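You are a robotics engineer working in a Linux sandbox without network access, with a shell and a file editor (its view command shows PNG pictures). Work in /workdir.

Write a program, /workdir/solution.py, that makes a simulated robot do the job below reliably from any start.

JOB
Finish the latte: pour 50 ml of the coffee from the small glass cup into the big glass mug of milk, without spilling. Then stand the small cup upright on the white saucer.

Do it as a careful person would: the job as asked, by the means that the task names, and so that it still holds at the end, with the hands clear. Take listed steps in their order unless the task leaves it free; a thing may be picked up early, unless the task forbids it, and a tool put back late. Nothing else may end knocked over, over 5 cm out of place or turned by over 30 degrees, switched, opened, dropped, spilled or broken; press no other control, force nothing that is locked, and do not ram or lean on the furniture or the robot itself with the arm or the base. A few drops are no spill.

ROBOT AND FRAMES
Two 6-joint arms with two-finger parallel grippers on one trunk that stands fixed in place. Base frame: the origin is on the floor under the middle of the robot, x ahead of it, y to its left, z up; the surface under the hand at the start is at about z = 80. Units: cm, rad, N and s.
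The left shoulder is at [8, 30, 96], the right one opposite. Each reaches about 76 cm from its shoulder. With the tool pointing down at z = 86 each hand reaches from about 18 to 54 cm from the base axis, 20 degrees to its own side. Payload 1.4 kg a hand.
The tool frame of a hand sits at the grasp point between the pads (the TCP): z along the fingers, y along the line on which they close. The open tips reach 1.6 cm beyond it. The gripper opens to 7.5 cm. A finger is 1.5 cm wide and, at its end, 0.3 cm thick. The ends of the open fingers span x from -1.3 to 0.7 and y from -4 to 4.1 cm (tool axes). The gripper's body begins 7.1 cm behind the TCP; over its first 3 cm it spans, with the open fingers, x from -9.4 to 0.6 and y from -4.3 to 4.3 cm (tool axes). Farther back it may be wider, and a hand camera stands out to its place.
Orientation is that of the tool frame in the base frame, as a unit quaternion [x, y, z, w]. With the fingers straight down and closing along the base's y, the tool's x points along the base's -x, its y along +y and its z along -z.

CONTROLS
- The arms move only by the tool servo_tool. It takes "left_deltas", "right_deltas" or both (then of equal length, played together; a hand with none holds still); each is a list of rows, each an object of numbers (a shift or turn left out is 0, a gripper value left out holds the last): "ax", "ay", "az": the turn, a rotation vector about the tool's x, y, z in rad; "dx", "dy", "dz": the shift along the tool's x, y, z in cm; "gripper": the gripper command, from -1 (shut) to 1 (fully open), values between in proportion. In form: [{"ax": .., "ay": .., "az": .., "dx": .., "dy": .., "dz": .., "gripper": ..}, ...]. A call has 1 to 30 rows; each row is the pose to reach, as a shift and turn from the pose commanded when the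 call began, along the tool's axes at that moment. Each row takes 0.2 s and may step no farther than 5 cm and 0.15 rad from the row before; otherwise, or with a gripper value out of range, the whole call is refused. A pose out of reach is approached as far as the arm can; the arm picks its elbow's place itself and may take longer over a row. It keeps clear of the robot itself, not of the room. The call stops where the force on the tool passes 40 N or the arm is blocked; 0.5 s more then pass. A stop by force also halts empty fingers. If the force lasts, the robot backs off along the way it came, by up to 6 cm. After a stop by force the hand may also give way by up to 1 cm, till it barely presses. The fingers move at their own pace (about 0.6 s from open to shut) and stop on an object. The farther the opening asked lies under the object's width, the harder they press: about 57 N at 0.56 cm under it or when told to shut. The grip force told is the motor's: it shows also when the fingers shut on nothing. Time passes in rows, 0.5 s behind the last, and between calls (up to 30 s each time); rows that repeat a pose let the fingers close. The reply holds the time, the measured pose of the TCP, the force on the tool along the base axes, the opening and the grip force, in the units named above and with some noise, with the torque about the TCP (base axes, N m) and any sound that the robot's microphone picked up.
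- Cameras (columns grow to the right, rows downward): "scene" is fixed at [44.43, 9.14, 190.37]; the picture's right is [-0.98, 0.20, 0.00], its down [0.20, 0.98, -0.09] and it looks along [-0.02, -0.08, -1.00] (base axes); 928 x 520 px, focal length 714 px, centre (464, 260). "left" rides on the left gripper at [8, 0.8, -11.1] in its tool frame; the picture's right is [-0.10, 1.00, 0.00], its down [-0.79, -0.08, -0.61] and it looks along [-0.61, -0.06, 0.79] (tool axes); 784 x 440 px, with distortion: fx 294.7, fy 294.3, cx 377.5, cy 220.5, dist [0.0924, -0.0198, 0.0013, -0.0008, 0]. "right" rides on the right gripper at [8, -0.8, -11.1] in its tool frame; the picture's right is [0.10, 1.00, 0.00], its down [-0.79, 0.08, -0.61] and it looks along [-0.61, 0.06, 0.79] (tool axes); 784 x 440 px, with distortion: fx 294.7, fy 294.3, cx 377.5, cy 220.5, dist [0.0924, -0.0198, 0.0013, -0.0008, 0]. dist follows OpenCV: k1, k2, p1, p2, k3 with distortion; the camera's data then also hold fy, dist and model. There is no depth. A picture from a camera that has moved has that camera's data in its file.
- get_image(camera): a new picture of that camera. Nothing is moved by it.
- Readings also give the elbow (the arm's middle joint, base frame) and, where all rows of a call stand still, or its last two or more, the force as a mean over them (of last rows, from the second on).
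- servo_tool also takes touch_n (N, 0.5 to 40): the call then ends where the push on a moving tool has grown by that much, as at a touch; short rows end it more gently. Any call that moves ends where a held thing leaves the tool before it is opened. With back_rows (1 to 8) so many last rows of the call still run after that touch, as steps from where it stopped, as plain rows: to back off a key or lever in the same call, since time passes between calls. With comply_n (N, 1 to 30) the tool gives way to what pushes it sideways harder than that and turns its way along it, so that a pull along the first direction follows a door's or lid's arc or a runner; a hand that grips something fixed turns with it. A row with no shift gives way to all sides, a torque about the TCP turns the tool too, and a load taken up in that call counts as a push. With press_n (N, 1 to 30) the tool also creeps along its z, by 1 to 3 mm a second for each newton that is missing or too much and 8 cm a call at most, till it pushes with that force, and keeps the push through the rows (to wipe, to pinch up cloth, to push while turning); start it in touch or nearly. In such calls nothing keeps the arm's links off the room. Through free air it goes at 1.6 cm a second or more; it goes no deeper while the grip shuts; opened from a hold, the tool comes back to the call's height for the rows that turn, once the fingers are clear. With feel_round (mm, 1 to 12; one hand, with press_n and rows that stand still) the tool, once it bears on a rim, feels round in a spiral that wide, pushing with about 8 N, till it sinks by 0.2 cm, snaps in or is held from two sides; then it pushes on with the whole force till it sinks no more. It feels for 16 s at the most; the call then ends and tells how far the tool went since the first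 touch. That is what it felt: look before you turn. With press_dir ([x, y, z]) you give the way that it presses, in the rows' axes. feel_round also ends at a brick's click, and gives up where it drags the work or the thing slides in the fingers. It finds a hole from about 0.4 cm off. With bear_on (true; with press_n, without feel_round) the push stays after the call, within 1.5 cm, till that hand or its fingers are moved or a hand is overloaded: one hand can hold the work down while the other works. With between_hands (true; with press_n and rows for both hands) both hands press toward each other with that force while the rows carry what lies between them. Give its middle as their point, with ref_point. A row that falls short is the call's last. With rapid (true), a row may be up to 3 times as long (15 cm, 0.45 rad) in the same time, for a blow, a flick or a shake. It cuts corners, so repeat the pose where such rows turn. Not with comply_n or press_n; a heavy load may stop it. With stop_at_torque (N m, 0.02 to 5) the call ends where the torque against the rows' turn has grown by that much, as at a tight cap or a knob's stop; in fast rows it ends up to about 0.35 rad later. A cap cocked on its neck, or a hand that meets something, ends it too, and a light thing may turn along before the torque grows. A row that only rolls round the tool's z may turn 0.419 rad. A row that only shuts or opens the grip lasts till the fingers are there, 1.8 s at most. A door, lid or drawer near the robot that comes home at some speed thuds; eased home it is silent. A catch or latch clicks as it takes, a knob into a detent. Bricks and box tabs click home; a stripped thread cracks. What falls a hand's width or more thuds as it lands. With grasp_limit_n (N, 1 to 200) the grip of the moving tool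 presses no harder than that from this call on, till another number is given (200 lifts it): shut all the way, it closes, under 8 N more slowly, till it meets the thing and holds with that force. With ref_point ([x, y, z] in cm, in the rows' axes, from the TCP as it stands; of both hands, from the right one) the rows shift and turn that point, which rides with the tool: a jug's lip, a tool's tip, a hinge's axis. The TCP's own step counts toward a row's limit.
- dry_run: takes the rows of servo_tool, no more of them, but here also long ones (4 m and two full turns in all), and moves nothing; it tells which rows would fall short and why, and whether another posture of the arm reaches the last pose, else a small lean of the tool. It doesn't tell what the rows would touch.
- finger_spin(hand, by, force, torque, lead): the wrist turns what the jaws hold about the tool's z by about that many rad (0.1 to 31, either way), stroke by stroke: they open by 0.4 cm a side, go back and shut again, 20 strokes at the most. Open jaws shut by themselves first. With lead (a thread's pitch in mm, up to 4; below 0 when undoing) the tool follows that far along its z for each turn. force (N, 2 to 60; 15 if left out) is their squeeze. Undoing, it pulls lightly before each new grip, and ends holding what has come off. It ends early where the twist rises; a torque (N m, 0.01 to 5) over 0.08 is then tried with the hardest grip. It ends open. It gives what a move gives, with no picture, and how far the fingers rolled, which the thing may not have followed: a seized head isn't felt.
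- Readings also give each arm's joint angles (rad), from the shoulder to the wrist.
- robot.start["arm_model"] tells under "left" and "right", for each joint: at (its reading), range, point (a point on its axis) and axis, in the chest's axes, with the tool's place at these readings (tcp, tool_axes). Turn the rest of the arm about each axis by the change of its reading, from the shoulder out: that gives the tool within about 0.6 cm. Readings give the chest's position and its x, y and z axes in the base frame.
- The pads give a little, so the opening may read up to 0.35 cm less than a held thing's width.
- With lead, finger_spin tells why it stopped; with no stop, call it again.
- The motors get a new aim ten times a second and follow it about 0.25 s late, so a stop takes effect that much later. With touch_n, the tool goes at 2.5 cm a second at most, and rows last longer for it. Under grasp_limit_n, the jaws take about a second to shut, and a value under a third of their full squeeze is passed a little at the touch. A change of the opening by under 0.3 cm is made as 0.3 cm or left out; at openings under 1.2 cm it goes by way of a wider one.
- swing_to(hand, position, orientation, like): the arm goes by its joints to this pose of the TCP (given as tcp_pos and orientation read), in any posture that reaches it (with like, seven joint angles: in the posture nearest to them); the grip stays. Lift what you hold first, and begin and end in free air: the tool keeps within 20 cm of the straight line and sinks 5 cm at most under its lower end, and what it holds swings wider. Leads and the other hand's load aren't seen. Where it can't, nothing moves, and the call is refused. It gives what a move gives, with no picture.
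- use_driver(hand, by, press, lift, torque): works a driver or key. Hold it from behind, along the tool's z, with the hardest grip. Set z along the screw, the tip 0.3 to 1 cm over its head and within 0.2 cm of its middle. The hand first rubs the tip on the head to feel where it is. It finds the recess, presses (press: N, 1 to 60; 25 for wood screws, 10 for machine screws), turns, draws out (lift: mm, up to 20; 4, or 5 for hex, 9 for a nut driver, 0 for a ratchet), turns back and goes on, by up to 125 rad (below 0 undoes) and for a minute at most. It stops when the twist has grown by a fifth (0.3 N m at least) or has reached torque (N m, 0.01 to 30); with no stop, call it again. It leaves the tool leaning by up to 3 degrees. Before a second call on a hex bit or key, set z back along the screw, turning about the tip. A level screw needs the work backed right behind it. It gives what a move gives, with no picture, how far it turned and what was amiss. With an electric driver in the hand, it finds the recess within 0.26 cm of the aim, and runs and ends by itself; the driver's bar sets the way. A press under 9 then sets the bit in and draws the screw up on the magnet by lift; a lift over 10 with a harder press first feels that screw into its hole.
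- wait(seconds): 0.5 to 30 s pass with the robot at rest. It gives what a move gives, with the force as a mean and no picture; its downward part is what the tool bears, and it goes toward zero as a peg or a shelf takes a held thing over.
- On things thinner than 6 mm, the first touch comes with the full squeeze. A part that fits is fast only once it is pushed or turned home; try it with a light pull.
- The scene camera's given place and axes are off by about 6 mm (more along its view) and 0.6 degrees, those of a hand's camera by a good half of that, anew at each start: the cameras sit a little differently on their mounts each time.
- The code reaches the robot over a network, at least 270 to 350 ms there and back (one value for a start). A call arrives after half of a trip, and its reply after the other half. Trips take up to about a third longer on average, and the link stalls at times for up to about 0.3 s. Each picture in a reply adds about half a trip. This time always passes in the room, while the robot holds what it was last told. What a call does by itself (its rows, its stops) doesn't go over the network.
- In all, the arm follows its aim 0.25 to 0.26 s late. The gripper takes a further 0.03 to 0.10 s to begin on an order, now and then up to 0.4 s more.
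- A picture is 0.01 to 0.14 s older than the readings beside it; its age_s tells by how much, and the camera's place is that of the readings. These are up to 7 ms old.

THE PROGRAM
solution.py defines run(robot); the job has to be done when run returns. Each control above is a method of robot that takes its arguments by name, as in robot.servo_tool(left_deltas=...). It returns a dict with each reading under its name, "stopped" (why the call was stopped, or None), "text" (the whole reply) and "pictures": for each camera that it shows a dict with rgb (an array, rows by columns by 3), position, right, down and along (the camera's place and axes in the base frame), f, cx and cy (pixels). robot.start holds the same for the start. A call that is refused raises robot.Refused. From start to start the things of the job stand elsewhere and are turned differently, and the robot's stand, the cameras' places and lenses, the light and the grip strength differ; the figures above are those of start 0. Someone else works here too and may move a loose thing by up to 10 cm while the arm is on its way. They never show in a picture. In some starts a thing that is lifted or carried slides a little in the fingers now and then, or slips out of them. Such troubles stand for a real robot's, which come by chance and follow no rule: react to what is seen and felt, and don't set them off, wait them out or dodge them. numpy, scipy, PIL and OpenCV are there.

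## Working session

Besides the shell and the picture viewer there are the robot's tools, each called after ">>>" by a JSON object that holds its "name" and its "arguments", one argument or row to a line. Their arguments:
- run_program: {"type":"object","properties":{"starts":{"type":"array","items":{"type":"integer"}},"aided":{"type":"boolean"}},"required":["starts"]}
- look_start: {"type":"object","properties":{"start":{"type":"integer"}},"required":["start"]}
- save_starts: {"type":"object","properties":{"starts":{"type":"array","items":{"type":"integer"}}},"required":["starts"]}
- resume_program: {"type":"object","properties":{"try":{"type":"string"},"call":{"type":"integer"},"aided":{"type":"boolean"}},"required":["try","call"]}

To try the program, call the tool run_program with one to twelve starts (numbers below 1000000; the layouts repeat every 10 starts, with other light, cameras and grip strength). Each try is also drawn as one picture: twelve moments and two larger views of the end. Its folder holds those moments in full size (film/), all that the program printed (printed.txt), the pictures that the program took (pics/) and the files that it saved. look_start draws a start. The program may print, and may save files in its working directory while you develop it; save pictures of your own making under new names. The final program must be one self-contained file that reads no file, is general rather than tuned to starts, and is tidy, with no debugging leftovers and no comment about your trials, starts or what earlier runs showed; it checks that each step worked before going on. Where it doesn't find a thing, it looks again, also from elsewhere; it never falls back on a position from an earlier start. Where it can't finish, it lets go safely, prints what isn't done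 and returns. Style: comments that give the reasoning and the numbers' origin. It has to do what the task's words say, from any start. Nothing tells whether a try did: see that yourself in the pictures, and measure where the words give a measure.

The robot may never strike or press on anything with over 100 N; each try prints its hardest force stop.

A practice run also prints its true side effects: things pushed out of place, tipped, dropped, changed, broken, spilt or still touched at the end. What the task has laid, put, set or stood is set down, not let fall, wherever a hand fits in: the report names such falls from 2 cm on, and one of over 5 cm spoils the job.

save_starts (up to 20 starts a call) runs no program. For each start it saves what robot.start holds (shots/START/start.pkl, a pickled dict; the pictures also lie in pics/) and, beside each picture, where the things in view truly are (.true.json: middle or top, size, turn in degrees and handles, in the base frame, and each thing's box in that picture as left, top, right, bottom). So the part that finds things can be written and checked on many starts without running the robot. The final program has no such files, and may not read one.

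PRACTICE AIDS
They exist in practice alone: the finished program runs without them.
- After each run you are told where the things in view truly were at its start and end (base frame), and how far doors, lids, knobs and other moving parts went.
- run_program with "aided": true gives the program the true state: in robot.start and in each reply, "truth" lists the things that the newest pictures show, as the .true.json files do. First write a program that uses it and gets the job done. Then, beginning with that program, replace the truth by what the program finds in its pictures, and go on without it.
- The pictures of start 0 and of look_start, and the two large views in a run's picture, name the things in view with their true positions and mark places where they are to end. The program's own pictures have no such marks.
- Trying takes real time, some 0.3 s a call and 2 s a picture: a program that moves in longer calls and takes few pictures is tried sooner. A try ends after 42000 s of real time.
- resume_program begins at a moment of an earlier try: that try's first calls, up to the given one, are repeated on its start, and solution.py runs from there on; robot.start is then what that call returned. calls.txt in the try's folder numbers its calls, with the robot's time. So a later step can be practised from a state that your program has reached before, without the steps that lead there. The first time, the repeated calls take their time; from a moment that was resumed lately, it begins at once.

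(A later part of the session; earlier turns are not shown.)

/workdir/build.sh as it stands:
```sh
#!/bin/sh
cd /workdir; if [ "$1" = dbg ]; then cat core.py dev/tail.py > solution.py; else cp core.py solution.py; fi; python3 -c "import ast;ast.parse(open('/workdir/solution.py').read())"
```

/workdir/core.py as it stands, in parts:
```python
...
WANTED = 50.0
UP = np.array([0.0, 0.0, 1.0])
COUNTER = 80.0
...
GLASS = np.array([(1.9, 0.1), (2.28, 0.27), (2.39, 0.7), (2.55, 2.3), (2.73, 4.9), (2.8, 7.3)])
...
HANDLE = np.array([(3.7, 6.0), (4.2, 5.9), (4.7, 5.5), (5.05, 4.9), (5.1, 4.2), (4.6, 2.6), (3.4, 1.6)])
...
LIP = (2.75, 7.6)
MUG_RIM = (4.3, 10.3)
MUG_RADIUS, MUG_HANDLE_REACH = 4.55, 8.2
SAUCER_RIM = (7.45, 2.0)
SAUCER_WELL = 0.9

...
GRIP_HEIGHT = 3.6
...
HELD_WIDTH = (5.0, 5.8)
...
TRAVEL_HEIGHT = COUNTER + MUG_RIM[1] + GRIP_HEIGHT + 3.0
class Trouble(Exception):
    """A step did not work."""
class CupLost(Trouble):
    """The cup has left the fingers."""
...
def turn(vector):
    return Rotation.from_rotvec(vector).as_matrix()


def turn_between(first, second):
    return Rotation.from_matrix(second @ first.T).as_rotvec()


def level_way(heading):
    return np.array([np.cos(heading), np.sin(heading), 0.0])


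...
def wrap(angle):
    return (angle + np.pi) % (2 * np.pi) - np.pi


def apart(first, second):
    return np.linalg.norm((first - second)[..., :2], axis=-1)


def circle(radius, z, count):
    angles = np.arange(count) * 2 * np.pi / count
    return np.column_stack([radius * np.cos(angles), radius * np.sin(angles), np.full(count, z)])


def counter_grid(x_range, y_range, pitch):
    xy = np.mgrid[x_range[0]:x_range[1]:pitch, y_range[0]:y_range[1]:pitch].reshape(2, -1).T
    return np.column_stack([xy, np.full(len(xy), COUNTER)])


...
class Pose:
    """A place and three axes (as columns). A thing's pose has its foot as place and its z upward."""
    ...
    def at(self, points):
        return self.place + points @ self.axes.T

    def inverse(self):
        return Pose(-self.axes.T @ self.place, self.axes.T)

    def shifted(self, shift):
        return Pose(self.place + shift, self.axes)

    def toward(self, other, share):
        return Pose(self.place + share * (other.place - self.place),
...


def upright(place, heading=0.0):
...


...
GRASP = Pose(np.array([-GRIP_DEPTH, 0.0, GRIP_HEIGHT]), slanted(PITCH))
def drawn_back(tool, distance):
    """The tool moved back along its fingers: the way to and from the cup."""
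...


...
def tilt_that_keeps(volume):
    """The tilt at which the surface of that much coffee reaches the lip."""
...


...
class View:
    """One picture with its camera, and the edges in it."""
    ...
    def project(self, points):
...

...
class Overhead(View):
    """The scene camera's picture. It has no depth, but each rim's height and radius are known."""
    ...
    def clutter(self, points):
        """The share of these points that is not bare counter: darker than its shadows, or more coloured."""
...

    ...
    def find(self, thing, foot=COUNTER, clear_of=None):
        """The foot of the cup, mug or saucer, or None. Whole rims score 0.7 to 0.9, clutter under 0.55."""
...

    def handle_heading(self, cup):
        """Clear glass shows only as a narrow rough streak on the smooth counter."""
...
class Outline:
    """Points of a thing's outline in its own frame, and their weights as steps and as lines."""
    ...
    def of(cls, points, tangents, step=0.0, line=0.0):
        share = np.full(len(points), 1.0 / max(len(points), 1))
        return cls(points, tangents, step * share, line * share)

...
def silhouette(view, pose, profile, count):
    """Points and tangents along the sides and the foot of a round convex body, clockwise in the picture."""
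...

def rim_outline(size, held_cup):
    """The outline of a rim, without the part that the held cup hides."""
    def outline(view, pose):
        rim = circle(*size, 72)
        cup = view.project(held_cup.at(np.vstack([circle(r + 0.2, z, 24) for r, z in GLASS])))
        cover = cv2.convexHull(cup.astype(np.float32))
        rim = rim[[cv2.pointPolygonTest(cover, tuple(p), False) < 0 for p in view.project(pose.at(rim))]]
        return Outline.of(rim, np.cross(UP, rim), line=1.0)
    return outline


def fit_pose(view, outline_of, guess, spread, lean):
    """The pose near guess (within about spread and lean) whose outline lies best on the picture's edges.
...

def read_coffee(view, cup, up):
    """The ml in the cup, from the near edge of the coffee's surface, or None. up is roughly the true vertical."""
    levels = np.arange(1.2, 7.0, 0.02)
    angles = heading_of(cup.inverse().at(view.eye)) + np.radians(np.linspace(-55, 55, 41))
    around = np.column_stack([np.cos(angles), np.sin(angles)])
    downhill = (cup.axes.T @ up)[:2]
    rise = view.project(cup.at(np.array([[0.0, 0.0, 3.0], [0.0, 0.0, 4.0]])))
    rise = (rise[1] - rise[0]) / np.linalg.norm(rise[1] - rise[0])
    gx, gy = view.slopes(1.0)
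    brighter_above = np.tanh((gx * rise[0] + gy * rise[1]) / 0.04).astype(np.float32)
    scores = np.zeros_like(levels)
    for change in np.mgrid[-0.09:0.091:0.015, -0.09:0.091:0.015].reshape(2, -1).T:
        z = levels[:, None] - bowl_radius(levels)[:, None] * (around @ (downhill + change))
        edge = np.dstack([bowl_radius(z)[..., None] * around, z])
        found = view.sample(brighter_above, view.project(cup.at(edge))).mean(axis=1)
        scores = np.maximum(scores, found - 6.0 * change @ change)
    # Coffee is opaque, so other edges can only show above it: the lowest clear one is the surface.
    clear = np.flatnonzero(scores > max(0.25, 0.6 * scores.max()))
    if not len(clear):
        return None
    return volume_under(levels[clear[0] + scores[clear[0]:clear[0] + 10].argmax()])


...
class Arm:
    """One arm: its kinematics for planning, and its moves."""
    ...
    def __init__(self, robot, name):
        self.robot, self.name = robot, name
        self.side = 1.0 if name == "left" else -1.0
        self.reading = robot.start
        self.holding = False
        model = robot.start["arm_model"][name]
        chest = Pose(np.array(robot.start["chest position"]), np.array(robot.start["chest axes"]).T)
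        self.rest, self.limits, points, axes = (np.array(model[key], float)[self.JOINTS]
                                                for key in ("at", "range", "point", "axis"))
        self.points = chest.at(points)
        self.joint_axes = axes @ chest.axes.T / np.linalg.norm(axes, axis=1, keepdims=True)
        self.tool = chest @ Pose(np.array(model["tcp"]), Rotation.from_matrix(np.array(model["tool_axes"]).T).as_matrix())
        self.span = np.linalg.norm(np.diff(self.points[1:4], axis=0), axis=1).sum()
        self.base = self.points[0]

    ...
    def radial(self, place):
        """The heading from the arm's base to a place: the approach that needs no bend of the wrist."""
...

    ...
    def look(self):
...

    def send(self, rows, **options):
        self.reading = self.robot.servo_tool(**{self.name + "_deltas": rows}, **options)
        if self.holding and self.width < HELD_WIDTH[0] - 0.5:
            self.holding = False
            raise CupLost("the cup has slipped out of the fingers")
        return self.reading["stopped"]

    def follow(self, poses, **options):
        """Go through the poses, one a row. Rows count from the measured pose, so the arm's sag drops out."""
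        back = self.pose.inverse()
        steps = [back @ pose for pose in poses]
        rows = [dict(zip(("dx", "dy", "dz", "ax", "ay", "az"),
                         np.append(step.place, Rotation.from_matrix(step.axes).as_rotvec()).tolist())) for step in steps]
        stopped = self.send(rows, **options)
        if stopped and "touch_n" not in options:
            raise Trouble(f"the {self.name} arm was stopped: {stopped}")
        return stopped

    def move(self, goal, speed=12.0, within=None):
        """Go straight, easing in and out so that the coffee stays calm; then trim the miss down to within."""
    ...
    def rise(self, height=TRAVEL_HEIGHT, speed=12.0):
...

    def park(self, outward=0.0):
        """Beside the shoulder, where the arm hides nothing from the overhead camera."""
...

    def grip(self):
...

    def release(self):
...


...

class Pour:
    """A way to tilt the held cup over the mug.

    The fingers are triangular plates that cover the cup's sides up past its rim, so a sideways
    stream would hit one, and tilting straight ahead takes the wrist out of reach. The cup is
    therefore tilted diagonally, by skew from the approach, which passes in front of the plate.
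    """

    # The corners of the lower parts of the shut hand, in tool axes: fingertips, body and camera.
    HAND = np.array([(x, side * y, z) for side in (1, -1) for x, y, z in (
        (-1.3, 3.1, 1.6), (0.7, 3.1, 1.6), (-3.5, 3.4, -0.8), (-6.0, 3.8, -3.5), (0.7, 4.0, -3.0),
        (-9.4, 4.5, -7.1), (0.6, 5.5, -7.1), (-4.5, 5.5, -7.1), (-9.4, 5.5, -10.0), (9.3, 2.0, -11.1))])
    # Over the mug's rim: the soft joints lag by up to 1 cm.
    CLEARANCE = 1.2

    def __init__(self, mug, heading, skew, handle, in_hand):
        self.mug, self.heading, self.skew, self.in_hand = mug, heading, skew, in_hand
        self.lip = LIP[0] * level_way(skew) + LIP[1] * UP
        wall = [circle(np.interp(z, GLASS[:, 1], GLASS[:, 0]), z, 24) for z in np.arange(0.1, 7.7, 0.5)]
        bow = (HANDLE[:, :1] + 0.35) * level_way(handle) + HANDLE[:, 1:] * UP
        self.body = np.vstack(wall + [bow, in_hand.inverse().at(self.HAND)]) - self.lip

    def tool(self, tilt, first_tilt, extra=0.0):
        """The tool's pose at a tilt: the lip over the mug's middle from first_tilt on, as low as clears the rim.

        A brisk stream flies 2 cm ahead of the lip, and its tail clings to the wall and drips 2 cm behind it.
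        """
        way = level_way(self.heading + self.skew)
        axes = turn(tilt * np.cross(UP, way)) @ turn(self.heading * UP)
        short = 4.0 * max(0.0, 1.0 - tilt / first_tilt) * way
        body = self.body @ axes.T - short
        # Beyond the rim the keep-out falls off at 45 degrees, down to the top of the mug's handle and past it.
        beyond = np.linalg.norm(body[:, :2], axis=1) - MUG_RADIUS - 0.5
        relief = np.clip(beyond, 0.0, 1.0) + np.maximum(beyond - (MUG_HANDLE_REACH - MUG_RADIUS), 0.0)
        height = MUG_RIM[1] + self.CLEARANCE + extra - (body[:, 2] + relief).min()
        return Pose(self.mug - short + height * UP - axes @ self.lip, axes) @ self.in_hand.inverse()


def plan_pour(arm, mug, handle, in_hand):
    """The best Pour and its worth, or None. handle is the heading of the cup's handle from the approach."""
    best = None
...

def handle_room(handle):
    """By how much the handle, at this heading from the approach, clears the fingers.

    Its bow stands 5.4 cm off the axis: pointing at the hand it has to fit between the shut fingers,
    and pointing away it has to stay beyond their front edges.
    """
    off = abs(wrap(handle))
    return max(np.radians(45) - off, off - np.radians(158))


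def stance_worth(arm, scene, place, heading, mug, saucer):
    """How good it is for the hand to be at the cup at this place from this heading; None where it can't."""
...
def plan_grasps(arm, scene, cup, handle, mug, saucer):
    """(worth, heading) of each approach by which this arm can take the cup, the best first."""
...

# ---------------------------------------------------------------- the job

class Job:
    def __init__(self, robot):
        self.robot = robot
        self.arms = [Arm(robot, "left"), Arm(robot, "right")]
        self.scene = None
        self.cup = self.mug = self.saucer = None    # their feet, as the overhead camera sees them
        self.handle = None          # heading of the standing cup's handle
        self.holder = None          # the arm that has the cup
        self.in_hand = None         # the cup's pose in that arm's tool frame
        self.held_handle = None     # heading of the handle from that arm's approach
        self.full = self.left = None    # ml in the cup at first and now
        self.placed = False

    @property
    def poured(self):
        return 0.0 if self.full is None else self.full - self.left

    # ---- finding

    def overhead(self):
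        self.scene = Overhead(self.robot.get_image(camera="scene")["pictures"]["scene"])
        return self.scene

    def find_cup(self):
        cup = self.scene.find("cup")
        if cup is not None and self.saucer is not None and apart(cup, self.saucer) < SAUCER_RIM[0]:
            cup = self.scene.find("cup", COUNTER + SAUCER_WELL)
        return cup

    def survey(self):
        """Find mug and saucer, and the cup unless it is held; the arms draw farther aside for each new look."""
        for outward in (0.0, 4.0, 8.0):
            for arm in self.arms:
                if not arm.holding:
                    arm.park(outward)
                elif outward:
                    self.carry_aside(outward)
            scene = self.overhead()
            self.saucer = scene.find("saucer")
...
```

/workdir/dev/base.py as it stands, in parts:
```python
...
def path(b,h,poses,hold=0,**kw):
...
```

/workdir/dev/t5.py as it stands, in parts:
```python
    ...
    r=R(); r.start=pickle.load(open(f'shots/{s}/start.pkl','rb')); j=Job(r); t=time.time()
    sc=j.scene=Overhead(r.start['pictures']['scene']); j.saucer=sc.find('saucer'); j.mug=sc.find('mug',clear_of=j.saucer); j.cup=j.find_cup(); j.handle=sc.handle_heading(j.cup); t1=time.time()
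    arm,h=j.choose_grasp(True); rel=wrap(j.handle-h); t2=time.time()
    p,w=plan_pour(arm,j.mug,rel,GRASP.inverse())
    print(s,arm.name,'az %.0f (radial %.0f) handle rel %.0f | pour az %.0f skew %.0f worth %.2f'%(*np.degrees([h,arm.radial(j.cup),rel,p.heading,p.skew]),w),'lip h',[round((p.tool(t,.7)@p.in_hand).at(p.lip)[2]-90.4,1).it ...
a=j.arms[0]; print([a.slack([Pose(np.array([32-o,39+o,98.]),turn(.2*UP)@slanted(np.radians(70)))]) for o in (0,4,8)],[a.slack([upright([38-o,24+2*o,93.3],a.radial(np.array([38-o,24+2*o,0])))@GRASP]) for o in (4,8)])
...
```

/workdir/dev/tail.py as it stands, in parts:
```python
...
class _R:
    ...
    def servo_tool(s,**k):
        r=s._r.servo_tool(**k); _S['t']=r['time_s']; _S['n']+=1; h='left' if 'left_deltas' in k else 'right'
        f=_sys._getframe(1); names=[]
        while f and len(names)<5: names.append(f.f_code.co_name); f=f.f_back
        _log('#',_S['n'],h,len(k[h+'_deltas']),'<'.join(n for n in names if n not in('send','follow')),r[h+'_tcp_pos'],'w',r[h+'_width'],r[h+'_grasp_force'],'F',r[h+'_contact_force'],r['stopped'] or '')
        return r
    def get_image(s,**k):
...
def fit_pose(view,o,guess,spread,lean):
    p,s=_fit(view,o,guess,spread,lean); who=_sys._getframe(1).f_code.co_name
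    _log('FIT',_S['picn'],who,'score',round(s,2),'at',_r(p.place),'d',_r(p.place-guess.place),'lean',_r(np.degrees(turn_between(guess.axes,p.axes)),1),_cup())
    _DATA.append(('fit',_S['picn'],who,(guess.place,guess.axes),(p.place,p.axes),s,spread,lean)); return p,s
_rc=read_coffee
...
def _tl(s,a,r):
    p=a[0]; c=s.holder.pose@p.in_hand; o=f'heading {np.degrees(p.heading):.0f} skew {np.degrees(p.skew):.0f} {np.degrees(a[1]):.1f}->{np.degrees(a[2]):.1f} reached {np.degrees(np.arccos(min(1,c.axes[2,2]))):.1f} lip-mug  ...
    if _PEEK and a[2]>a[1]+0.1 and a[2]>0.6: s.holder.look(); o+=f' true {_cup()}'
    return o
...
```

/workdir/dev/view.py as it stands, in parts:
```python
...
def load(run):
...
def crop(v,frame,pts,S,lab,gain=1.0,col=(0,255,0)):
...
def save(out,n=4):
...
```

```bash
cd /workdir; python3 - <<'E'
s=open('core.py').read()
def rep(a,b,n=1):
    global s
    assert s.count(a)==n,(a,s.count(a)); s=s.replace(a,b)
rep("SAUCER_WELL = 0.9","SAUCER_WELL = 0.6")
rep('''def rim_outline(size, held_cup):
    """The outline of a rim, without the part that the held cup hides."""
    def outline(view, pose):
        rim = circle(*size, 72)
        cup = view.project(held_cup.at(np.vstack([circle(r + 0.2, z, 24) for r, z in GLASS])))
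        cover = cv2.convexHull(cup.astype(np.float32))
        rim = rim[[cv2.pointPolygonTest(cover, tuple(p), False) < 0 for p in view.project(pose.at(rim))]]
        return Outline.of(rim, np.cross(UP, rim), line=1.0)
    return outline
''','''def rim_outline(radius, held_cup):
    """The outline of a rim about its own middle; the part that the held cup hides has no weight."""
    def outline(view, pose):
        rim = circle(radius, 0.0, 72)
        cup = view.project(held_cup.at(np.vstack([circle(r + 0.2, z, 24) for r, z in GLASS])))
        cover = cv2.convexHull(cup.astype(np.float32))
        shown = np.array([cv2.pointPolygonTest(cover, tuple(p), False) < 0 for p in view.project(pose.at(rim))])
        # Less than half a rim is no proof of one.
        return Outline(rim, np.cross(UP, rim), np.zeros(len(rim)), shown / max(shown.sum(), len(rim) / 2))
    return outline
''')
rep("share = np.full(len(points), 1.0 / max(len(points), 1))","share = np.full(len(points), 1.0 / len(points))")
rep('''def read_coffee(view''','''def find_near(view, outline_of, guess, spread):
    """The thing's pose, or None if it isn't there: cameras and readings together err by less than 4 cm."""
    pose, score = fit_pose(view, outline_of, guess, spread, 0.05)
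    return pose if score > 0.42 and np.linalg.norm(pose.place - guess.place) < 4.0 else None


def read_coffee(view''')
rep('''        if self.holding and self.width < HELD_WIDTH[0] - 0.5:
            self.holding = False
            raise CupLost("the cup has slipped out of the fingers")
        return self.reading["stopped"]
''','''        stopped = self.reading["stopped"] or ""
        if self.holding and (self.width < HELD_WIDTH[0] - 0.5 or "left the tool" in stopped):
            raise CupLost("the cup has slipped out of the fingers")
        return stopped
''')
rep('''    def follow(self, poses, **options):''','''    def follow(self, poses):''')
rep('''        stopped = self.send(rows, **options)
        if stopped and "touch_n" not in options:
            raise Trouble(f"the {self.name} arm was stopped: {stopped}")
        return stopped
''','''        stopped = self.send(rows)
        if stopped:
            raise Trouble(f"the {self.name} arm was stopped: {stopped}")
''')
rep('''        self.holding = False
        self.send([{"gripper": 1.0}])
''','''        self.holding = False
        self.send([{"gripper": 1.0}])

    def back_off(self, distance=10.0):
        """Draw the open fingers away from the cup, then rise."""
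        self.move(drawn_back(self.pose, distance), speed=8.0)
        self.rise()
''')
i=s.index("class Pour:"); j=s.index("def handle_room")
s=s[:i]+'''class Pour:
    """A way to tilt the held cup over the mug.

    The fingers are triangular plates that cover the cup's sides up past its rim, so a sideways
    stream would hit one, and tilting straight ahead takes the wrist out of reach. The cup is
    therefore tilted diagonally, by skew from the approach, which passes in front of the plate.
    """

    # The corners of the lower parts of the shut hand, in tool axes: fingertips, body and camera.
    HAND = np.array([(x, side * y, z) for side in (1, -1) for x, y, z in (
        (-1.3, 3.1, 1.6), (0.7, 3.1, 1.6), (-3.5, 3.4, -0.8), (-6.0, 3.8, -3.5), (0.7, 4.0, -3.0),
        (-9.4, 4.5, -7.1), (0.6, 5.5, -7.1), (-4.5, 5.5, -7.1), (-9.4, 5.5, -10.0), (9.3, 2.0, -11.1))])
    WALL = np.vstack([circle(np.interp(z, GLASS[:, 1], GLASS[:, 0]), z, 24) for z in np.arange(0.1, 7.7, 0.5)])
    # Over the mug's rim: the soft joints lag by up to 1 cm.
    CLEARANCE = 1.2

    def __init__(self, rim, heading, skew, handle, in_hand):
        self.rim, self.heading, self.skew, self.in_hand = rim, heading, skew, in_hand
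        self.lip = LIP[0] * level_way(skew) + LIP[1] * UP
        self.bow = (HANDLE[:, :1] + 0.35) * level_way(handle) + HANDLE[:, 1:] * UP
        self.first_tilt = np.radians(40)    # no coffee runs before this

    def tool(self, tilt, extra=0.0):
        """The tool's pose at a tilt: the lip over the mug's middle from first_tilt on, as low as clears the rim.

        A brisk stream flies 2 cm ahead of the lip, and its tail clings to the wall and drips 2 cm behind it.
        """
        way = level_way(self.heading + self.skew)
        axes = turn(tilt * np.cross(UP, way)) @ turn(self.heading * UP)
        short = 4.0 * max(0.0, 1.0 - tilt / self.first_tilt) * way
        body = (np.vstack([self.WALL, self.bow, self.in_hand.inverse().at(self.HAND)]) - self.lip) @ axes.T - short
        # Beyond the rim the keep-out falls off at 45 degrees, down to the top of the mug's handle and past it.
        beyond = np.linalg.norm(body[:, :2], axis=1) - MUG_RADIUS - 0.5
        relief = np.clip(beyond, 0.0, 1.0) + np.maximum(beyond - (MUG_HANDLE_REACH - MUG_RADIUS), 0.0)
        height = self.CLEARANCE + extra - (body[:, 2] + relief).min()
        return Pose(self.rim - short + height * UP - axes @ self.lip, axes) @ self.in_hand.inverse()

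    def slack(self, arm):
        return arm.slack([self.tool(tilt) for tilt in np.radians([0, 20, 35, 55, 85])])


def plan_pour(arm, mug, handle, in_hand):
    """The best Pour and its worth, or None. handle is the heading of the cup's handle from the approach."""
    best = None
    for skew in np.radians([45, -45, 53, -53, 60, -60]):
        # The handle must not hang under the lip, and a smaller skew passes the finger with more room.
        penalty = 0.4 * max(0.0, np.radians(75) - abs(wrap(handle - skew))) + 0.8 * (abs(skew) - np.radians(45))
        if abs(wrap(handle - skew)) < np.radians(40) or (best and best[1] > 0.3 - penalty):
            continue
        # The arm reaches farthest when the coffee runs across the line from its shoulder.
        for bend in np.sign(skew) * np.radians([30, 15, 45, 0]):
            pour = Pour(mug + MUG_RIM[1] * UP, arm.radial(mug) + bend, skew, handle, in_hand)
            slack = pour.slack(arm)
            worth = min(slack, 0.3) - penalty
            if slack > 0.05 and (best is None or worth > best[1]):
                best = pour, worth
    return best


'''+s[j:]
i=s.index("# ---------------------------------------------------------------- the job")
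s=s[:i]+'''# ---------------------------------------------------------------- the job

class Job:
    def __init__(self, robot):
        self.robot = robot
        self.arms = [Arm(robot, "left"), Arm(robot, "right")]
        self.scene = None
        self.cup = self.mug = self.saucer = None    # their feet, as the overhead camera sees them
        self.handle = None          # heading of the standing cup's handle
        self.in_hand = None         # the held cup's pose in the tool frame
        self.held_handle = None     # heading of its handle from the approach
        self.coffee = None          # ml in the cup
        self.poured = 0.0           # ml that went into the mug

    @property
    def holder(self):
        return next((arm for arm in self.arms if arm.holding), None)

    # ---- finding

    def overhead(self):
        """A new picture, and what it shows: the feet of cup, mug and saucer, each None where it doesn't show."""
        scene = self.scene = Overhead(self.robot.get_image(camera="scene")["pictures"]["scene"])
        saucer = scene.find("saucer")
        cup = None if self.holder else scene.find("cup")
        if cup is not None and saucer is not None and apart(cup, saucer) < SAUCER_RIM[0]:
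            cup = scene.find("cup", COUNTER + SAUCER_WELL)
        return cup, scene.find("mug", clear_of=saucer), saucer

    def survey(self):
        """Find mug and saucer, and the cup unless it is held; the arms draw farther aside for each new look."""
        for outward in (0.0, 4.0, 8.0):
            for arm in self.arms:
                if not arm.holding:
                    arm.park(outward)
                elif outward:
                    self.carry_aside(outward)
            self.cup, self.mug, self.saucer = self.overhead()
            needed = {"saucer": self.saucer, "mug": self.mug} | ({} if self.holder else {"cup": self.cup})
            missing = [name for name, place in needed.items() if place is None]
            if not missing:
                self.handle = None if self.holder else self.scene.handle_heading(self.cup)
                return
        raise Trouble("can't see the " + " or the ".join(missing))

    def anything_moved(self):
        """A last check from above before the hand goes down among the things."""
        return any(now is not None and before is not None and apart(now, before) > 1.5
                   for now, before in zip(self.overhead(), (self.cup, self.mug, self.saucer)))

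    # ---- holding

    def cup_pose(self):
        return self.holder.pose @ self.in_hand

    def carry(self, cup, speed=8.0, within=None):
        self.holder.move(cup @ self.in_hand.inverse(), speed, within)

    def carry_high(self, place, heading):
        self.holder.rise(speed=8.0)
        self.carry(upright([place[0], place[1], TRAVEL_HEIGHT - GRIP_HEIGHT], heading))

    def carry_aside(self, outward):
        place = np.array([38.0 - outward, self.holder.side * (24.0 + 2 * outward), COUNTER])
        self.carry_high(place, self.holder.radial(place))

    def see_held_cup(self):
        """Look how the cup sits in the fingers now, as it may have slid. Returns the view."""
        view, guess = self.holder.look(), self.cup_pose()
        cup, score = fit_pose(view, cup_outline, guess, 0.25, 0.03)
        if score < 0.5:
            wide = fit_pose(view, cup_outline, guess.shifted(-1.5 * UP), 1.2, 0.1)
            cup, score = max((cup, score), wide, key=lambda fit: fit[1])
        if score < 0.3:
            raise Trouble("can't make out the cup in the hand")
        # Changes within the scatter of the fit (0.3 cm, 1.5 degrees) are averaged.
        if np.linalg.norm(cup.place - guess.place) < 0.3 and np.linalg.norm(turn_between(guess.axes, cup.axes)) < 0.026:
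            cup = guess.toward(cup, 0.4)
        self.in_hand = self.holder.pose.inverse() @ cup
        return view

    def has_slid(self):
        """Whether the grasp point has left its place on the cup by enough to be worth a new grasp."""
        return np.linalg.norm(self.in_hand.inverse().place - GRASP.place) > 1.0

    # ---- picking up

    def choose_grasp(self, to_pour):
        """Arm and approach; one that can go on to the mug or the saucer comes before one that has to pass the cup on."""
        options = []
        on_saucer = apart(self.cup, self.saucer) < SAUCER_RIM[0]
        for arm in self.arms:
            plans = plan_grasps(arm, self.scene, self.cup, self.handle, self.mug, None if on_saucer else self.saucer)
            if not plans:
                continue
            options.append((plans[0][0], arm, plans[0][1]))
            if not to_pour and self.plan_stance(arm):
                options.append((10 + plans[0][0], arm, plans[0][1]))
            if to_pour and plan_pour(arm, self.mug, np.pi, GRASP.inverse()):
                for worth, heading in plans[:8]:
                    pour = plan_pour(arm, self.mug, wrap(self.handle - heading), GRASP.inverse())
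                    if pour:
                        options.append((10 + worth + pour[1], arm, heading))
        if not options:
            raise Trouble("no hand can get at the cup")
        return max(options, key=lambda option: option[0])[1:]

    def approach(self, arm, heading):
        """Bring the open fingers around the cup, looking at each stop. Returns False if it isn't where it was."""
        cup = upright(self.cup, heading)
        start = drawn_back(cup @ GRASP, 10.0)
        arm.move(start.shifted((TRAVEL_HEIGHT - start.place[2]) * UP))
        if self.anything_moved():
            return False
        # The first stop is high enough for any error of the overhead camera; at the second the
        # fingertips are just short of the glass; the last ones trim the grasp.
        spread = 1.3
        for back in (10.0, 6.0, 0.0, 0.0, 0.0):
            arm.move(drawn_back(cup @ GRASP, back), speed=8.0, within=0.3)
            seen = find_near(arm.look(), cup_outline, cup, spread)
            if seen is None:
                break
            # A standing cup is upright, so its lean is the error of the readings; half is taken over at each look.
            cup, spread = Pose(seen.place, cup.toward(seen, 0.5).axes), 0.6
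            miss = np.linalg.norm((cup @ GRASP).place - arm.pose.place)
            if miss < 0.3:
                break
        if seen is None or miss > 0.6:
            arm.back_off(10.0 - back)
            return False
        self.in_hand = arm.pose.inverse() @ seen
        return True

    def pick_up(self, to_pour):
        for _ in range(5):
            self.survey()
            arm, heading = self.choose_grasp(to_pour)
            if not self.approach(arm, heading):
                continue
            if not arm.grip():
                arm.release()
                arm.back_off()
                continue
            self.held_handle = wrap(self.handle - heading)
            view = self.see_held_cup()
            if to_pour and self.coffee is None:
                # The cup still stands on the counter, so the surface is square to its axis.
                self.coffee = self.measure(view, self.cup_pose().axes[:, 2])
                print(f"the cup holds {self.coffee:.0f} ml")
            # Friction and the new load eat the first 2 cm of the lift.
            arm.move(arm.pose.shifted(4.0 * UP), speed=5.0)
            arm.rise(speed=8.0)
            self.see_held_cup()
            return
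        raise Trouble("couldn't take hold of the cup")

    # ---- pouring

    def measure(self, view, up):
        """The ml in the held cup; where the picture is unclear, from another one."""
        for _ in range(3):
            volume = read_coffee(view, self.cup_pose(), up)
            if volume is not None:
                return volume
            view = self.see_held_cup()
        raise Trouble("can't read the level of the coffee")

    def tilt(self, pour, start, end, rate, extra):
        """Tilt from start to end at rate (rad/s), extra cm higher than need be."""
        count = int(np.clip(np.ceil(abs(end - start) / (0.2 * rate)), 3, 30))
        # What the hand is off the path by fades out over the first three rows.
        off = pour.tool(start, extra).inverse() @ self.holder.pose
        self.holder.follow([pour.tool(start + (end - start) * row / count, extra)
                            @ off.toward(upright([0, 0, 0]), min(1.0, row / 3)) for row in range(1, count + 1)])

    def aim(self, pour, look_tilt):
        """With the cup tilted short of pouring, find the mug's rim in the hand's picture and line up over it."""
        spread = 1.3
        for _ in range(4):
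            view = self.see_held_cup()
            rim = find_near(view, rim_outline(MUG_RIM[0], self.cup_pose()), upright(pour.rim), spread)
            if rim is None or self.has_slid():
                return False
            pour.rim, pour.in_hand, spread = rim.place, self.in_hand, 0.7
            goal = pour.tool(look_tilt, 1.0)
            if np.linalg.norm(goal.place - self.holder.pose.place) < 1.0:
                return pour.slack(self.holder) > 0.0
            self.holder.move(goal, speed=6.0)
        return False

    def pour_stages(self, pour):
        """Pour until the mug has the wanted amount. Returns False if the mug or the grasp has to be seen to first."""
        arm = self.holder
        arm.move(pour.tool(0.0, 2.0), speed=8.0, within=1.0)
        # How much more tilt the readings show than the coffee feels; unknown until a stage has been measured.
        offset = None
        for _ in range(6):
            missing = WANTED - self.poured
            if missing < 2.5:
                return True
            if self.coffee < 1.5:
                raise Trouble("the cup is empty")
            # The readings may be off by 6 degrees, about 10 ml, and what is poured can't be taken back.
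            keep = self.coffee - missing + (min(11.0, missing) if offset is None else 0.7)
            pour.first_tilt = tilt_that_keeps(self.coffee) - 0.1
            look_tilt = min(np.radians(30), pour.first_tilt - 0.12)
            last_tilt = tilt_that_keeps(max(keep, 0.0)) + (offset or 0.0)
            self.tilt(pour, 0.0, look_tilt, 0.25, 2.0)
            aimed = self.aim(pour, look_tilt)
            if aimed:
                # Briskly, since a trickle runs down the outer wall.
                self.tilt(pour, look_tilt, last_tilt, 0.3, 0.0)
            reached = np.arccos(self.cup_pose().axes[2, 2])
            # On the way back the hand lags below its path, so that runs higher.
            self.tilt(pour, reached, 0.0, 0.3, 2.0)
            if not aimed:
                return False
            arm.move(pour.tool(0.0, 2.0), speed=6.0)
            left = self.measure(self.see_held_cup(), UP)
            ran, self.coffee = self.coffee - left, left
            self.poured += ran
            # If nothing ran, the offset is at least this and a little more.
            offset = reached - tilt_that_keeps(left) + (0.04 if ran < 1.5 else 0.0)
            print(f"{self.poured:.1f} ml poured, {left:.1f} ml left in the cup")
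        raise Trouble("the coffee doesn't run as it should")

    def pour(self):
        for _ in range(8):
            if self.holder is None:
                self.pick_up(to_pour=True)
            self.survey()
            plan = None if self.has_slid() else plan_pour(self.holder, self.mug, self.held_handle, self.in_hand)
            if plan is None:
                self.put_aside(to_pour=True)
            elif self.pour_stages(plan[0]):
                return
        raise Trouble("couldn't line the cup up over the mug")

    # ---- setting down

    def plan_stance(self, arm):
        """The best heading for this arm to stand the cup on the saucer, as (worth, heading), or None."""
        plans = []
        for heading in arm.radial(self.saucer) + np.radians(np.arange(-45, 46, 15)):
            worth = stance_worth(arm, self.scene, self.saucer + SAUCER_WELL * UP, heading, self.mug, None)
            if worth is not None:
                plans.append((worth, heading))
        return max(plans, default=None)

    def set_down(self, cup):
        """Lower the cup from over this pose until it stands, let go and draw back.

        The joints' friction passes for a light touch, so the cup is taken to stand when the hand stops
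        following its command. The arm is so soft that each cm of that presses with only about 5 N.
        """
        arm, pressed = self.holder, 0.0
        tool = cup @ self.in_hand.inverse()
        for _ in range(14):
            above = arm.pose.place[2] - tool.place[2]
            arm.move(tool.shifted((above - 0.7) * UP))
            now = arm.pose.place[2] - tool.place[2]
            pressed = max(0.0, pressed + now - (above - 0.7))
            # Higher than the readings can err, it takes more to tell a stand from sticking joints.
            if pressed > (1.2 if now < 1.2 else 3.0):
                break
        else:
            raise Trouble("found nothing to stand the cup on")
        # Without its push the hand stays put when the fingers open.
        arm.move(arm.pose.shifted(pressed * UP))
        arm.release()
        arm.back_off()

    def put_aside(self, to_pour):
        """Stand the cup on a free spot that both arms reach, turned so that the next grasp has room."""
        for _ in range(3):
            spot, heading = self.choose_spot(to_pour)
            self.carry_high(spot, heading)
            if not self.anything_moved():
                break
            self.survey()
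        else:
            raise Trouble("the things keep moving")
        self.see_held_cup()
        self.carry(upright(spot + 3.5 * UP, heading), within=0.6)
        self.see_held_cup()
        self.set_down(upright(spot, heading))

    def choose_spot(self, to_pour):
        arm = self.holder
        spots = counter_grid((36, 52), (-16, 17), 2.0)
        # Room for the cup's handle (5.4 cm) and for the errors; the best spot is the middle of both arms' reach.
        spots = spots[(apart(spots, self.mug) > MUG_HANDLE_REACH + 8.0) & (apart(spots, self.saucer) > SAUCER_RIM[0] + 7.0)]
        crowded = self.scene.clutter(spots[:, None] + np.vstack([circle(r, 0.0, 12) for r in (2.0, 5.0)]))
        taker = min(self.arms, key=lambda a: apart(a.base, self.mug if to_pour else self.saucer))
        for spot in spots[np.argsort(apart(spots, np.array([41.0, 0.0, 0.0])) + 30 * crowded)][:12]:
            plans = []
            for heading in arm.radial(spot) + np.radians(np.arange(-60, 61, 15)):
                worth = stance_worth(arm, self.scene, spot, heading, self.mug, self.saucer)
                after = [] if worth is None else plan_grasps(taker, self.scene, spot, heading + self.held_handle,
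                                                             self.mug, self.saucer)
                if after:
                    plans.append((worth + after[0][0], heading))
            if plans:
                return spot, max(plans)[1]
        raise Trouble("no free spot on the counter for the cup")

    def put_on_saucer(self, heading):
        """Leaves the cup in the hand if the saucer isn't where it was."""
        way = level_way(heading)
        rim, to_well = upright(self.saucer + SAUCER_RIM[1] * UP, heading), upright((SAUCER_WELL - SAUCER_RIM[1]) * UP)
        self.carry_high(self.saucer - 7.0 * way, heading)
        self.see_held_cup()
        # From behind and above, the held cup hides little of the saucer's rim.
        for back, height, spread in ((7.0, 6.0, 1.3), (2.5, 3.5, 0.6)):
            self.carry((rim @ to_well).shifted(height * UP - back * way), within=0.5)
            view = self.see_held_cup()
            seen = find_near(view, rim_outline(SAUCER_RIM[0], self.cup_pose()), rim, spread)
            if seen is None:
                self.holder.rise(speed=8.0)
                return
            # The saucer is level, so its lean is the error of the readings.
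            rim = Pose(seen.place, rim.toward(seen, 0.5).axes)
        self.carry((rim @ to_well).shifted(2.2 * UP), speed=6.0)
        self.set_down(rim @ to_well)

    def serve(self):
        for _ in range(8):
            self.survey()
            if self.holder is None:
                # The saucer's flat well is 3 cm in radius and the cup's foot 2 cm.
                if apart(self.cup, self.saucer) < 1.5:
                    return
                self.pick_up(to_pour=False)
                continue
            plan = self.plan_stance(self.holder)
            if plan is None:
                self.put_aside(to_pour=False)
            else:
                self.put_on_saucer(plan[1])
        raise Trouble("couldn't stand the cup in the middle of the saucer")

    # ---- when something goes wrong

    def attempt(self, step):
        """Do a step; if the cup slips out, clear the hand away and look for it again. Returns what went wrong, or None."""
        for _ in range(4):
            try:
                return step()
            except CupLost as loss:
                print(loss)
                arm = self.holder
                # Some coffee may have gone with it, so the level is read anew.
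                self.coffee = None
                arm.release()
                arm.back_off()
            except (Trouble, self.robot.Refused) as trouble:
                return str(trouble)
        return "the cup keeps slipping out of the fingers"

    def let_go(self):
        """Stand the cup down if a hand still has it, and take both hands away."""
        if self.holder:
            self.survey()
            self.put_aside(to_pour=False)
        for arm in self.arms:
            arm.park()


def run(robot):
    job = Job(robot)
    failure = job.attempt(job.pour)
    if failure:
        print(f"not done: {job.poured:.0f} of {WANTED:.0f} ml are poured ({failure})")
    failure = job.attempt(job.serve)
    if failure:
        print(f"not done: the cup is not on the saucer ({failure})")
    failure = job.attempt(job.let_go)
    if failure:
        print(f"not done: the hands are not clear ({failure})")
'''
open('core.py','w').write(s)
t=open('dev/tail.py').read()
t=t.replace("who=_sys._getframe(1).f_code.co_name\n","who=_sys._getframe(1).f_code.co_name\n    if who=='find_near': who=_sys._getframe(2).f_code.co_name\n")
t=t.replace("s,spread,lean)); return p,s","s,spread,lean,o(view,p).points)); return p,s").replace("-p.mug-10.4*UP","-p.rim")
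t=t.replace("r['stopped'] or '')","(r['stopped'] or '')[:70])")
open('dev/tail.py','w').write(t)
t=open('dev/t5.py').read().replace("p.tool(t,.7)","p.tool(t)").replace("j.plan_stance(a,j.saucer)","j.plan_stance(a)").replace("j.cup=j.find_cup()","j.cup=sc.find('cup')")
open('dev/t5.py','w').write(t)
E
cat > dev/t8.py <<'E'
import sys; sys.path.insert(0,'/workdir/dev')
from view import *
D,P=load('011'); rng=np.random.default_rng(1)
for i,d in enumerate(D):
    if d[0]=='fit' and d[1] in (33,39,41,102,104) and d[2]!='see_held_cup':
        v=View(P[d[1]][3]); R=MUG_RIM if d[2]=='aim' else SAUCER_RIM; c=Pose(*d[4])@upright(R[1]*UP); res=[]
        o=rim_outline(R[0],Pose(*D[i-1][4]))
        for r in (0,1,2,2,3,3,4,4,5,5,6,7,8,9,10):
            g=Pose(c.place+r*level_way(rng.uniform(0,6.3)),np.eye(3)); p,s=fit_pose(v,o,g,1.3,0.05); res.append(f'{r}:{s:.2f}/{np.linalg.norm(p.place-c.place):.1f}')
        print(d[1],d[2],round(d[5],2),' '.join(res))
E
python3 dev/t8.py
cat > dev/t9.py <<'E'
import sys,pickle; sys.path.insert(0,'/workdir')
from core import *
class R: pass
r=R(); r.start=pickle.load(open('shots/0/start.pkl','rb')); j=Job(r); j.scene=Overhead(r.start['pictures']['scene'])
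print('pour (left arm), x 42..72')
for y in range(36,-12,-6):
    o=[]
    for x in range(42,73,3):
        p=plan_pour(j.arms[0],np.array([x,y,80.]),np.pi,GRASP.inverse()); o.append('   -   ' if p is None else '%3.0f/%3.0f'%(np.degrees(p[0].skew),np.degrees(p[0].heading-j.arms[0].radial(p[0].rim))))
    print('%3d'%y,' '.join(o))
j.mug=np.array([0,0,0.])
for y in (0,-10,-20,-30,-40):
    o=[]
    for x in range(36,79,3):
        j.saucer=np.array([x,y,80.]); o.append('-' if j.plan_stance(j.arms[1]) is None else str(x))
    print(y,' '.join(o))
E
python3 dev/t9.py
```

```text
33 aim 0.75 0:0.75/0.8 1:0.75/0.8 2:0.75/0.8 2:0.75/0.8 3:0.75/0.8 3:0.75/0.8 4:0.75/0.8 4:0.75/0.8 5:0.75/0.7 5:0.75/0.8 6:0.07/6.3 7:0.73/0.4 8:0.42/13.4 9:0.33/11.2 10:0.42/13.4
39 aim 0.66 0:0.67/0.2 1:0.67/0.2 2:0.67/0.2 2:0.71/0.9 3:0.67/0.1 3:0.67/0.3 4:0.67/0.2 4:0.67/0.3 5:0.71/0.9 5:0.71/0.9 6:0.18/8.6 7:0.67/0.4 8:0.42/13.1 9:0.27/8.9 10:0.10/10.3
41 aim 0.65 0:0.68/1.7 1:0.67/1.2 2:0.66/0.4 2:0.66/0.6 3:0.66/0.5 3:0.68/1.9 4:0.68/2.1 4:0.65/0.5 5:0.66/1.0 5:0.66/2.9 6:0.66/0.9 7:0.00/7.0 8:0.35/5.0 9:0.42/12.8 10:0.02/8.2
102 put_on_saucer 0.87 0:0.87/0.0 1:0.87/0.0 2:0.87/0.0 2:0.87/0.0 3:0.87/0.0 3:0.87/0.0 4:0.65/9.5 4:0.87/0.0 5:0.60/9.1 5:0.87/0.0 6:0.74/8.2 7:0.59/9.7 8:0.59/10.3 9:0.59/10.6 10:0.87/0.0
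104 put_on_saucer 0.74 0:0.74/0.0 1:0.74/0.0 2:0.74/0.0 2:0.74/0.0 3:0.69/4.4 3:0.74/0.0 4:0.74/0.0 4:0.74/0.0 5:0.60/6.4 5:0.69/6.3 6:0.74/0.0 7:0.74/0.0 8:0.58/8.9 9:0.45/7.6 10:0.41/6.0
pour (left arm), x 42..72
 36  45/ 30  45/ 30  45/ 30  45/ 30  45/ 30  45/ 30  45/ 30 -45/-45  53/ 30 -60/-30    -   
 30  45/ 30  45/ 30  45/ 30  45/ 30  45/ 30  45/ 30  45/ 30  45/ 45  53/ 30 -53/-30    -   
 24  45/ 30  45/ 30  45/ 30  45/ 30  45/ 30  45/ 30  45/ 30  45/ 45  53/ 30  60/ 30    -   
 18  45/ 30  45/ 30  45/ 30  45/ 30  45/ 30  45/ 30  45/ 30  53/ 30 -53/-30    -       -   
 12  45/ 30  45/ 30  45/ 30  45/ 30  45/ 30  45/ 30  45/ 45  53/ 30 -53/-30    -       -   
  6  45/ 30  45/ 30  45/ 30  45/ 30  45/ 30  45/ 45  53/ 30 -53/-30    -       -       -   
  0  45/ 30  45/ 30  45/ 30  45/ 30  45/ 45  53/ 30 -53/-30    -       -       -       -   
 -6  45/ 30  45/ 30  45/ 30 -45/-45  53/ 30 -53/-30    -       -       -       -       -   
0 36 39 42 45 48 51 54 57 60 63 - - - - -
-10 36 39 42 45 48 51 54 57 60 63 66 69 - - -
-20 36 39 42 45 48 51 54 57 60 63 66 69 - - -
-30 36 39 42 45 48 51 54 57 60 63 66 69 72 - -
-40 36 39 42 45 48 51 54 57 60 63 66 69 - - -
```

```bash
cd /workdir; cat dev/t2.py | head -30; cat > dev/t10.py <<'E'
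import sys; sys.path.insert(0,'/workdir/dev')
from view import *
D,P=load('011'); out=[]
MUG=np.array([(2.6,-10.3),(3.2,-9.0),(3.9,-6.5),(4.35,-3.5),(4.55,-0.3),(4.5,-0.1)])
for i,d in enumerate(D):
    if d[0]=='fit' and d[1] in (33,39) and d[2]!='see_held_cup':
        v=View(P[d[1]][3]); c=Pose(*d[4])@upright(MUG_RIM[1]*UP)
        c,s=fit_pose(v,rim_outline(4.3,Pose(*D[i-1][4])),c,1.0,0.05)
        pts=np.vstack([circle(4.3,0,24),silhouette(v,c,MUG,60)[0]])
        out.append(crop(v,c.at(np.vstack([circle(4.6,0,12),circle(3,-10.3,12)])),c.at(pts),640,str(d[1])))
save(out,2)
E
python3 dev/t10.py
```

```text
import sys; sys.path.insert(0,'dev')
from t1 import *
def sc(v,o,p,A):
    P,T,st,li=o(v,p,A); a,b=v.match(p+P@A.T,T@A.T,1.0); return a@st+b@li
def refine(D,iters=5):
    for it in range(iters):
        for d in D: d[2],d[3],_=fit_pose(d[0],cup_outline(d[1]),d[2],d[3],0.25 if it else 1.0,0.03 if it else 0.06)
        tot=lambda:np.mean([sc(d[0],cup_outline(d[1]),d[2],d[3]) for d in D])
        best=tot()
        for arr,idx in [(see.GLASS,(i,0)) for i in range(len(see.GLASS)-1)]+[(see.GLASS,(1,1))]+[(see.BOWL,(i,0)) for i in range(6)]+[(see.BOWL,(0,1)),(see.BOWL,(1,1)),(see.CUP_RIM,0)]:
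            x0=arr[idx]; bx=x0
            for dx in (-.2,-.1,-.05,-.02,.02,.05,.1,.2):
                arr[idx]=x0+dx; s=tot()
                if s>best+2e-4: best=s; bx=x0+dx
            arr[idx]=bx
        print(it,round(best,3),see.GLASS.round(2).tolist(),see.BOWL.round(2).tolist(),see.CUP_RIM.round(2),flush=True)
if __name__=='__main__':
    see.CUP_RIM=np.array(see.CUP_RIM); see.GLASS[0,0]=1.7; see.GLASS[1]=2.15,0.25
    D=[]
    for r,n,lv in (('002','left_a',5.2),('002','left_b',5.2),('002','left_c',5.2),('002','right_b',5.2),('003','at',5.2),('003','pre',5.2),('004','pre',5.2),('004','at',5.2),('010','shut',5.2),('005','at',5.2),('005','t0',5.2),('005','back2',4),('003','up13',5.2)):
        d,v,h=load(r,n); c,_=truth(d['truth'],'small glass cup'); z=[o for o in d['truth'] if 'small' in o['name']][0]['centre'][2]-3.8
        D.append([v,lv,np.r_[c,z],np.eye(3),np.r_[c,z],r+n])
    refine(D)
    for d in D: print(d[5],(d[2]-d[4]).round(2),np.degrees(d[3][:2,2]).round(1))
```

View /workdir/dev/c.png

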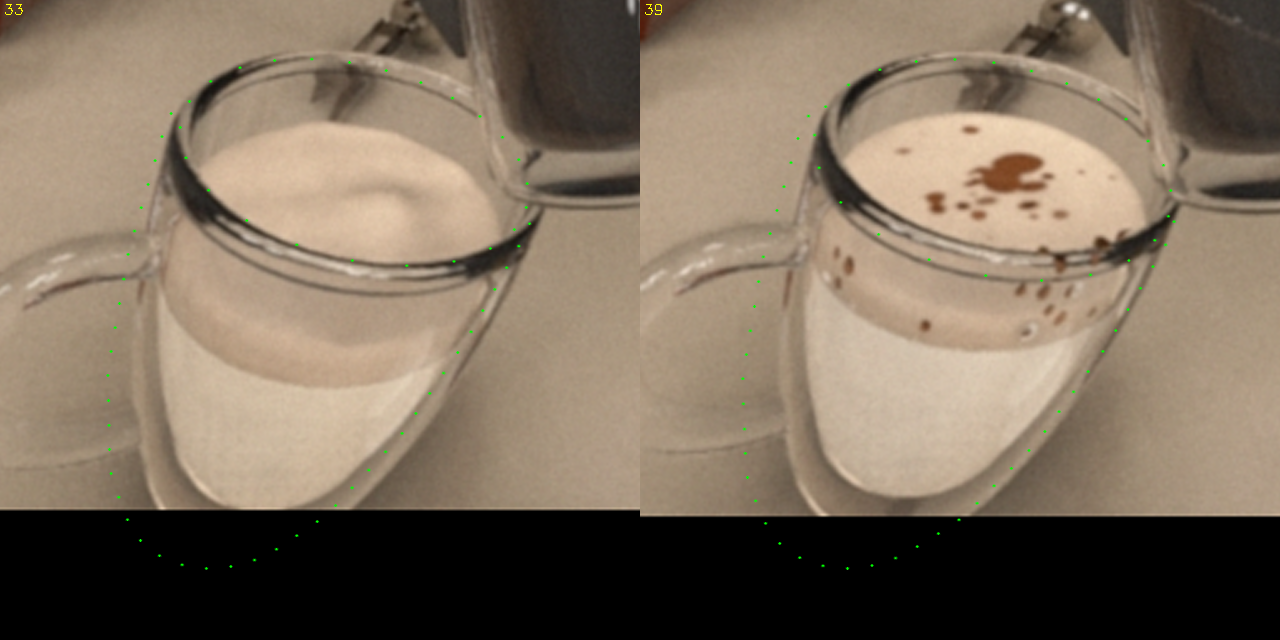

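```bash
cd /workdir; python3 - <<'E'
s=open('core.py').read()
s=s.replace("goal = pour.tool(look_tilt, 1.0)","goal = pour.tool(look_tilt, 2.0)")
open('core.py','w').write(s)
E
./build.sh dbg
cat > dev/sum.py <<'E'
"""short summary of runs' logs"""
import sys,glob,re
for run in sys.argv[1].split(','):
  for d in sorted(glob.glob(f'/workdir/runs/{run}*')):
    L=open(d+'/log.txt').read().splitlines(); print('==',d.split('/')[-1],L[-1].split()[0],'s')
    sc={}
    for l in L:
        m=re.search(r'FIT \d+ (\w+) score ([\d.]+)',l)
        if m: sc.setdefault(m[1],[]).append(float(m[2]))
    print('  scores',{k:(len(v),min(v),max(v)) for k,v in sc.items()})
    print('  ',' | '.join(re.sub(r'[\[\]\(\)\',]','',l.split('CHOOSE_GRASP ')[1]) for l in L if 'CHOOSE_GRASP' in l))
    print('   levels',[(l.split()[2],l.split()[3][:4]) for l in L if 'LEVEL' in l])
    for l in L:
        m=re.search(r'TILT.* ([\d.]+)->([\d.]+) reached',l)
        if m and float(m[1])>0 and float(m[2])>0: print('  ',l.strip()[:150])
        if 'stopped' in l or 'left the' in l: print('  ',l.strip()[:220])
    H=[eval(l.split('SEE_HELD_CUP ')[1]) for l in L if 'SEE_HELD_CUP' in l]
    if H: print('   tcp in cup x',min(h[1][0] for h in H),max(h[1][0] for h in H),'z',min(h[1][2] for h in H),max(h[1][2] for h in H),'rot',max(max(map(abs,h[3])) for h in H))
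    print('   set_down steps',''.join('.' if 'set_down' in l and 'back_off' not in l and 'release' not in l else '|' if 'release' in l else '' for l in L),'surveys',sum('SURVEY' in l for l in L))
E
```

```text
(no output)
```

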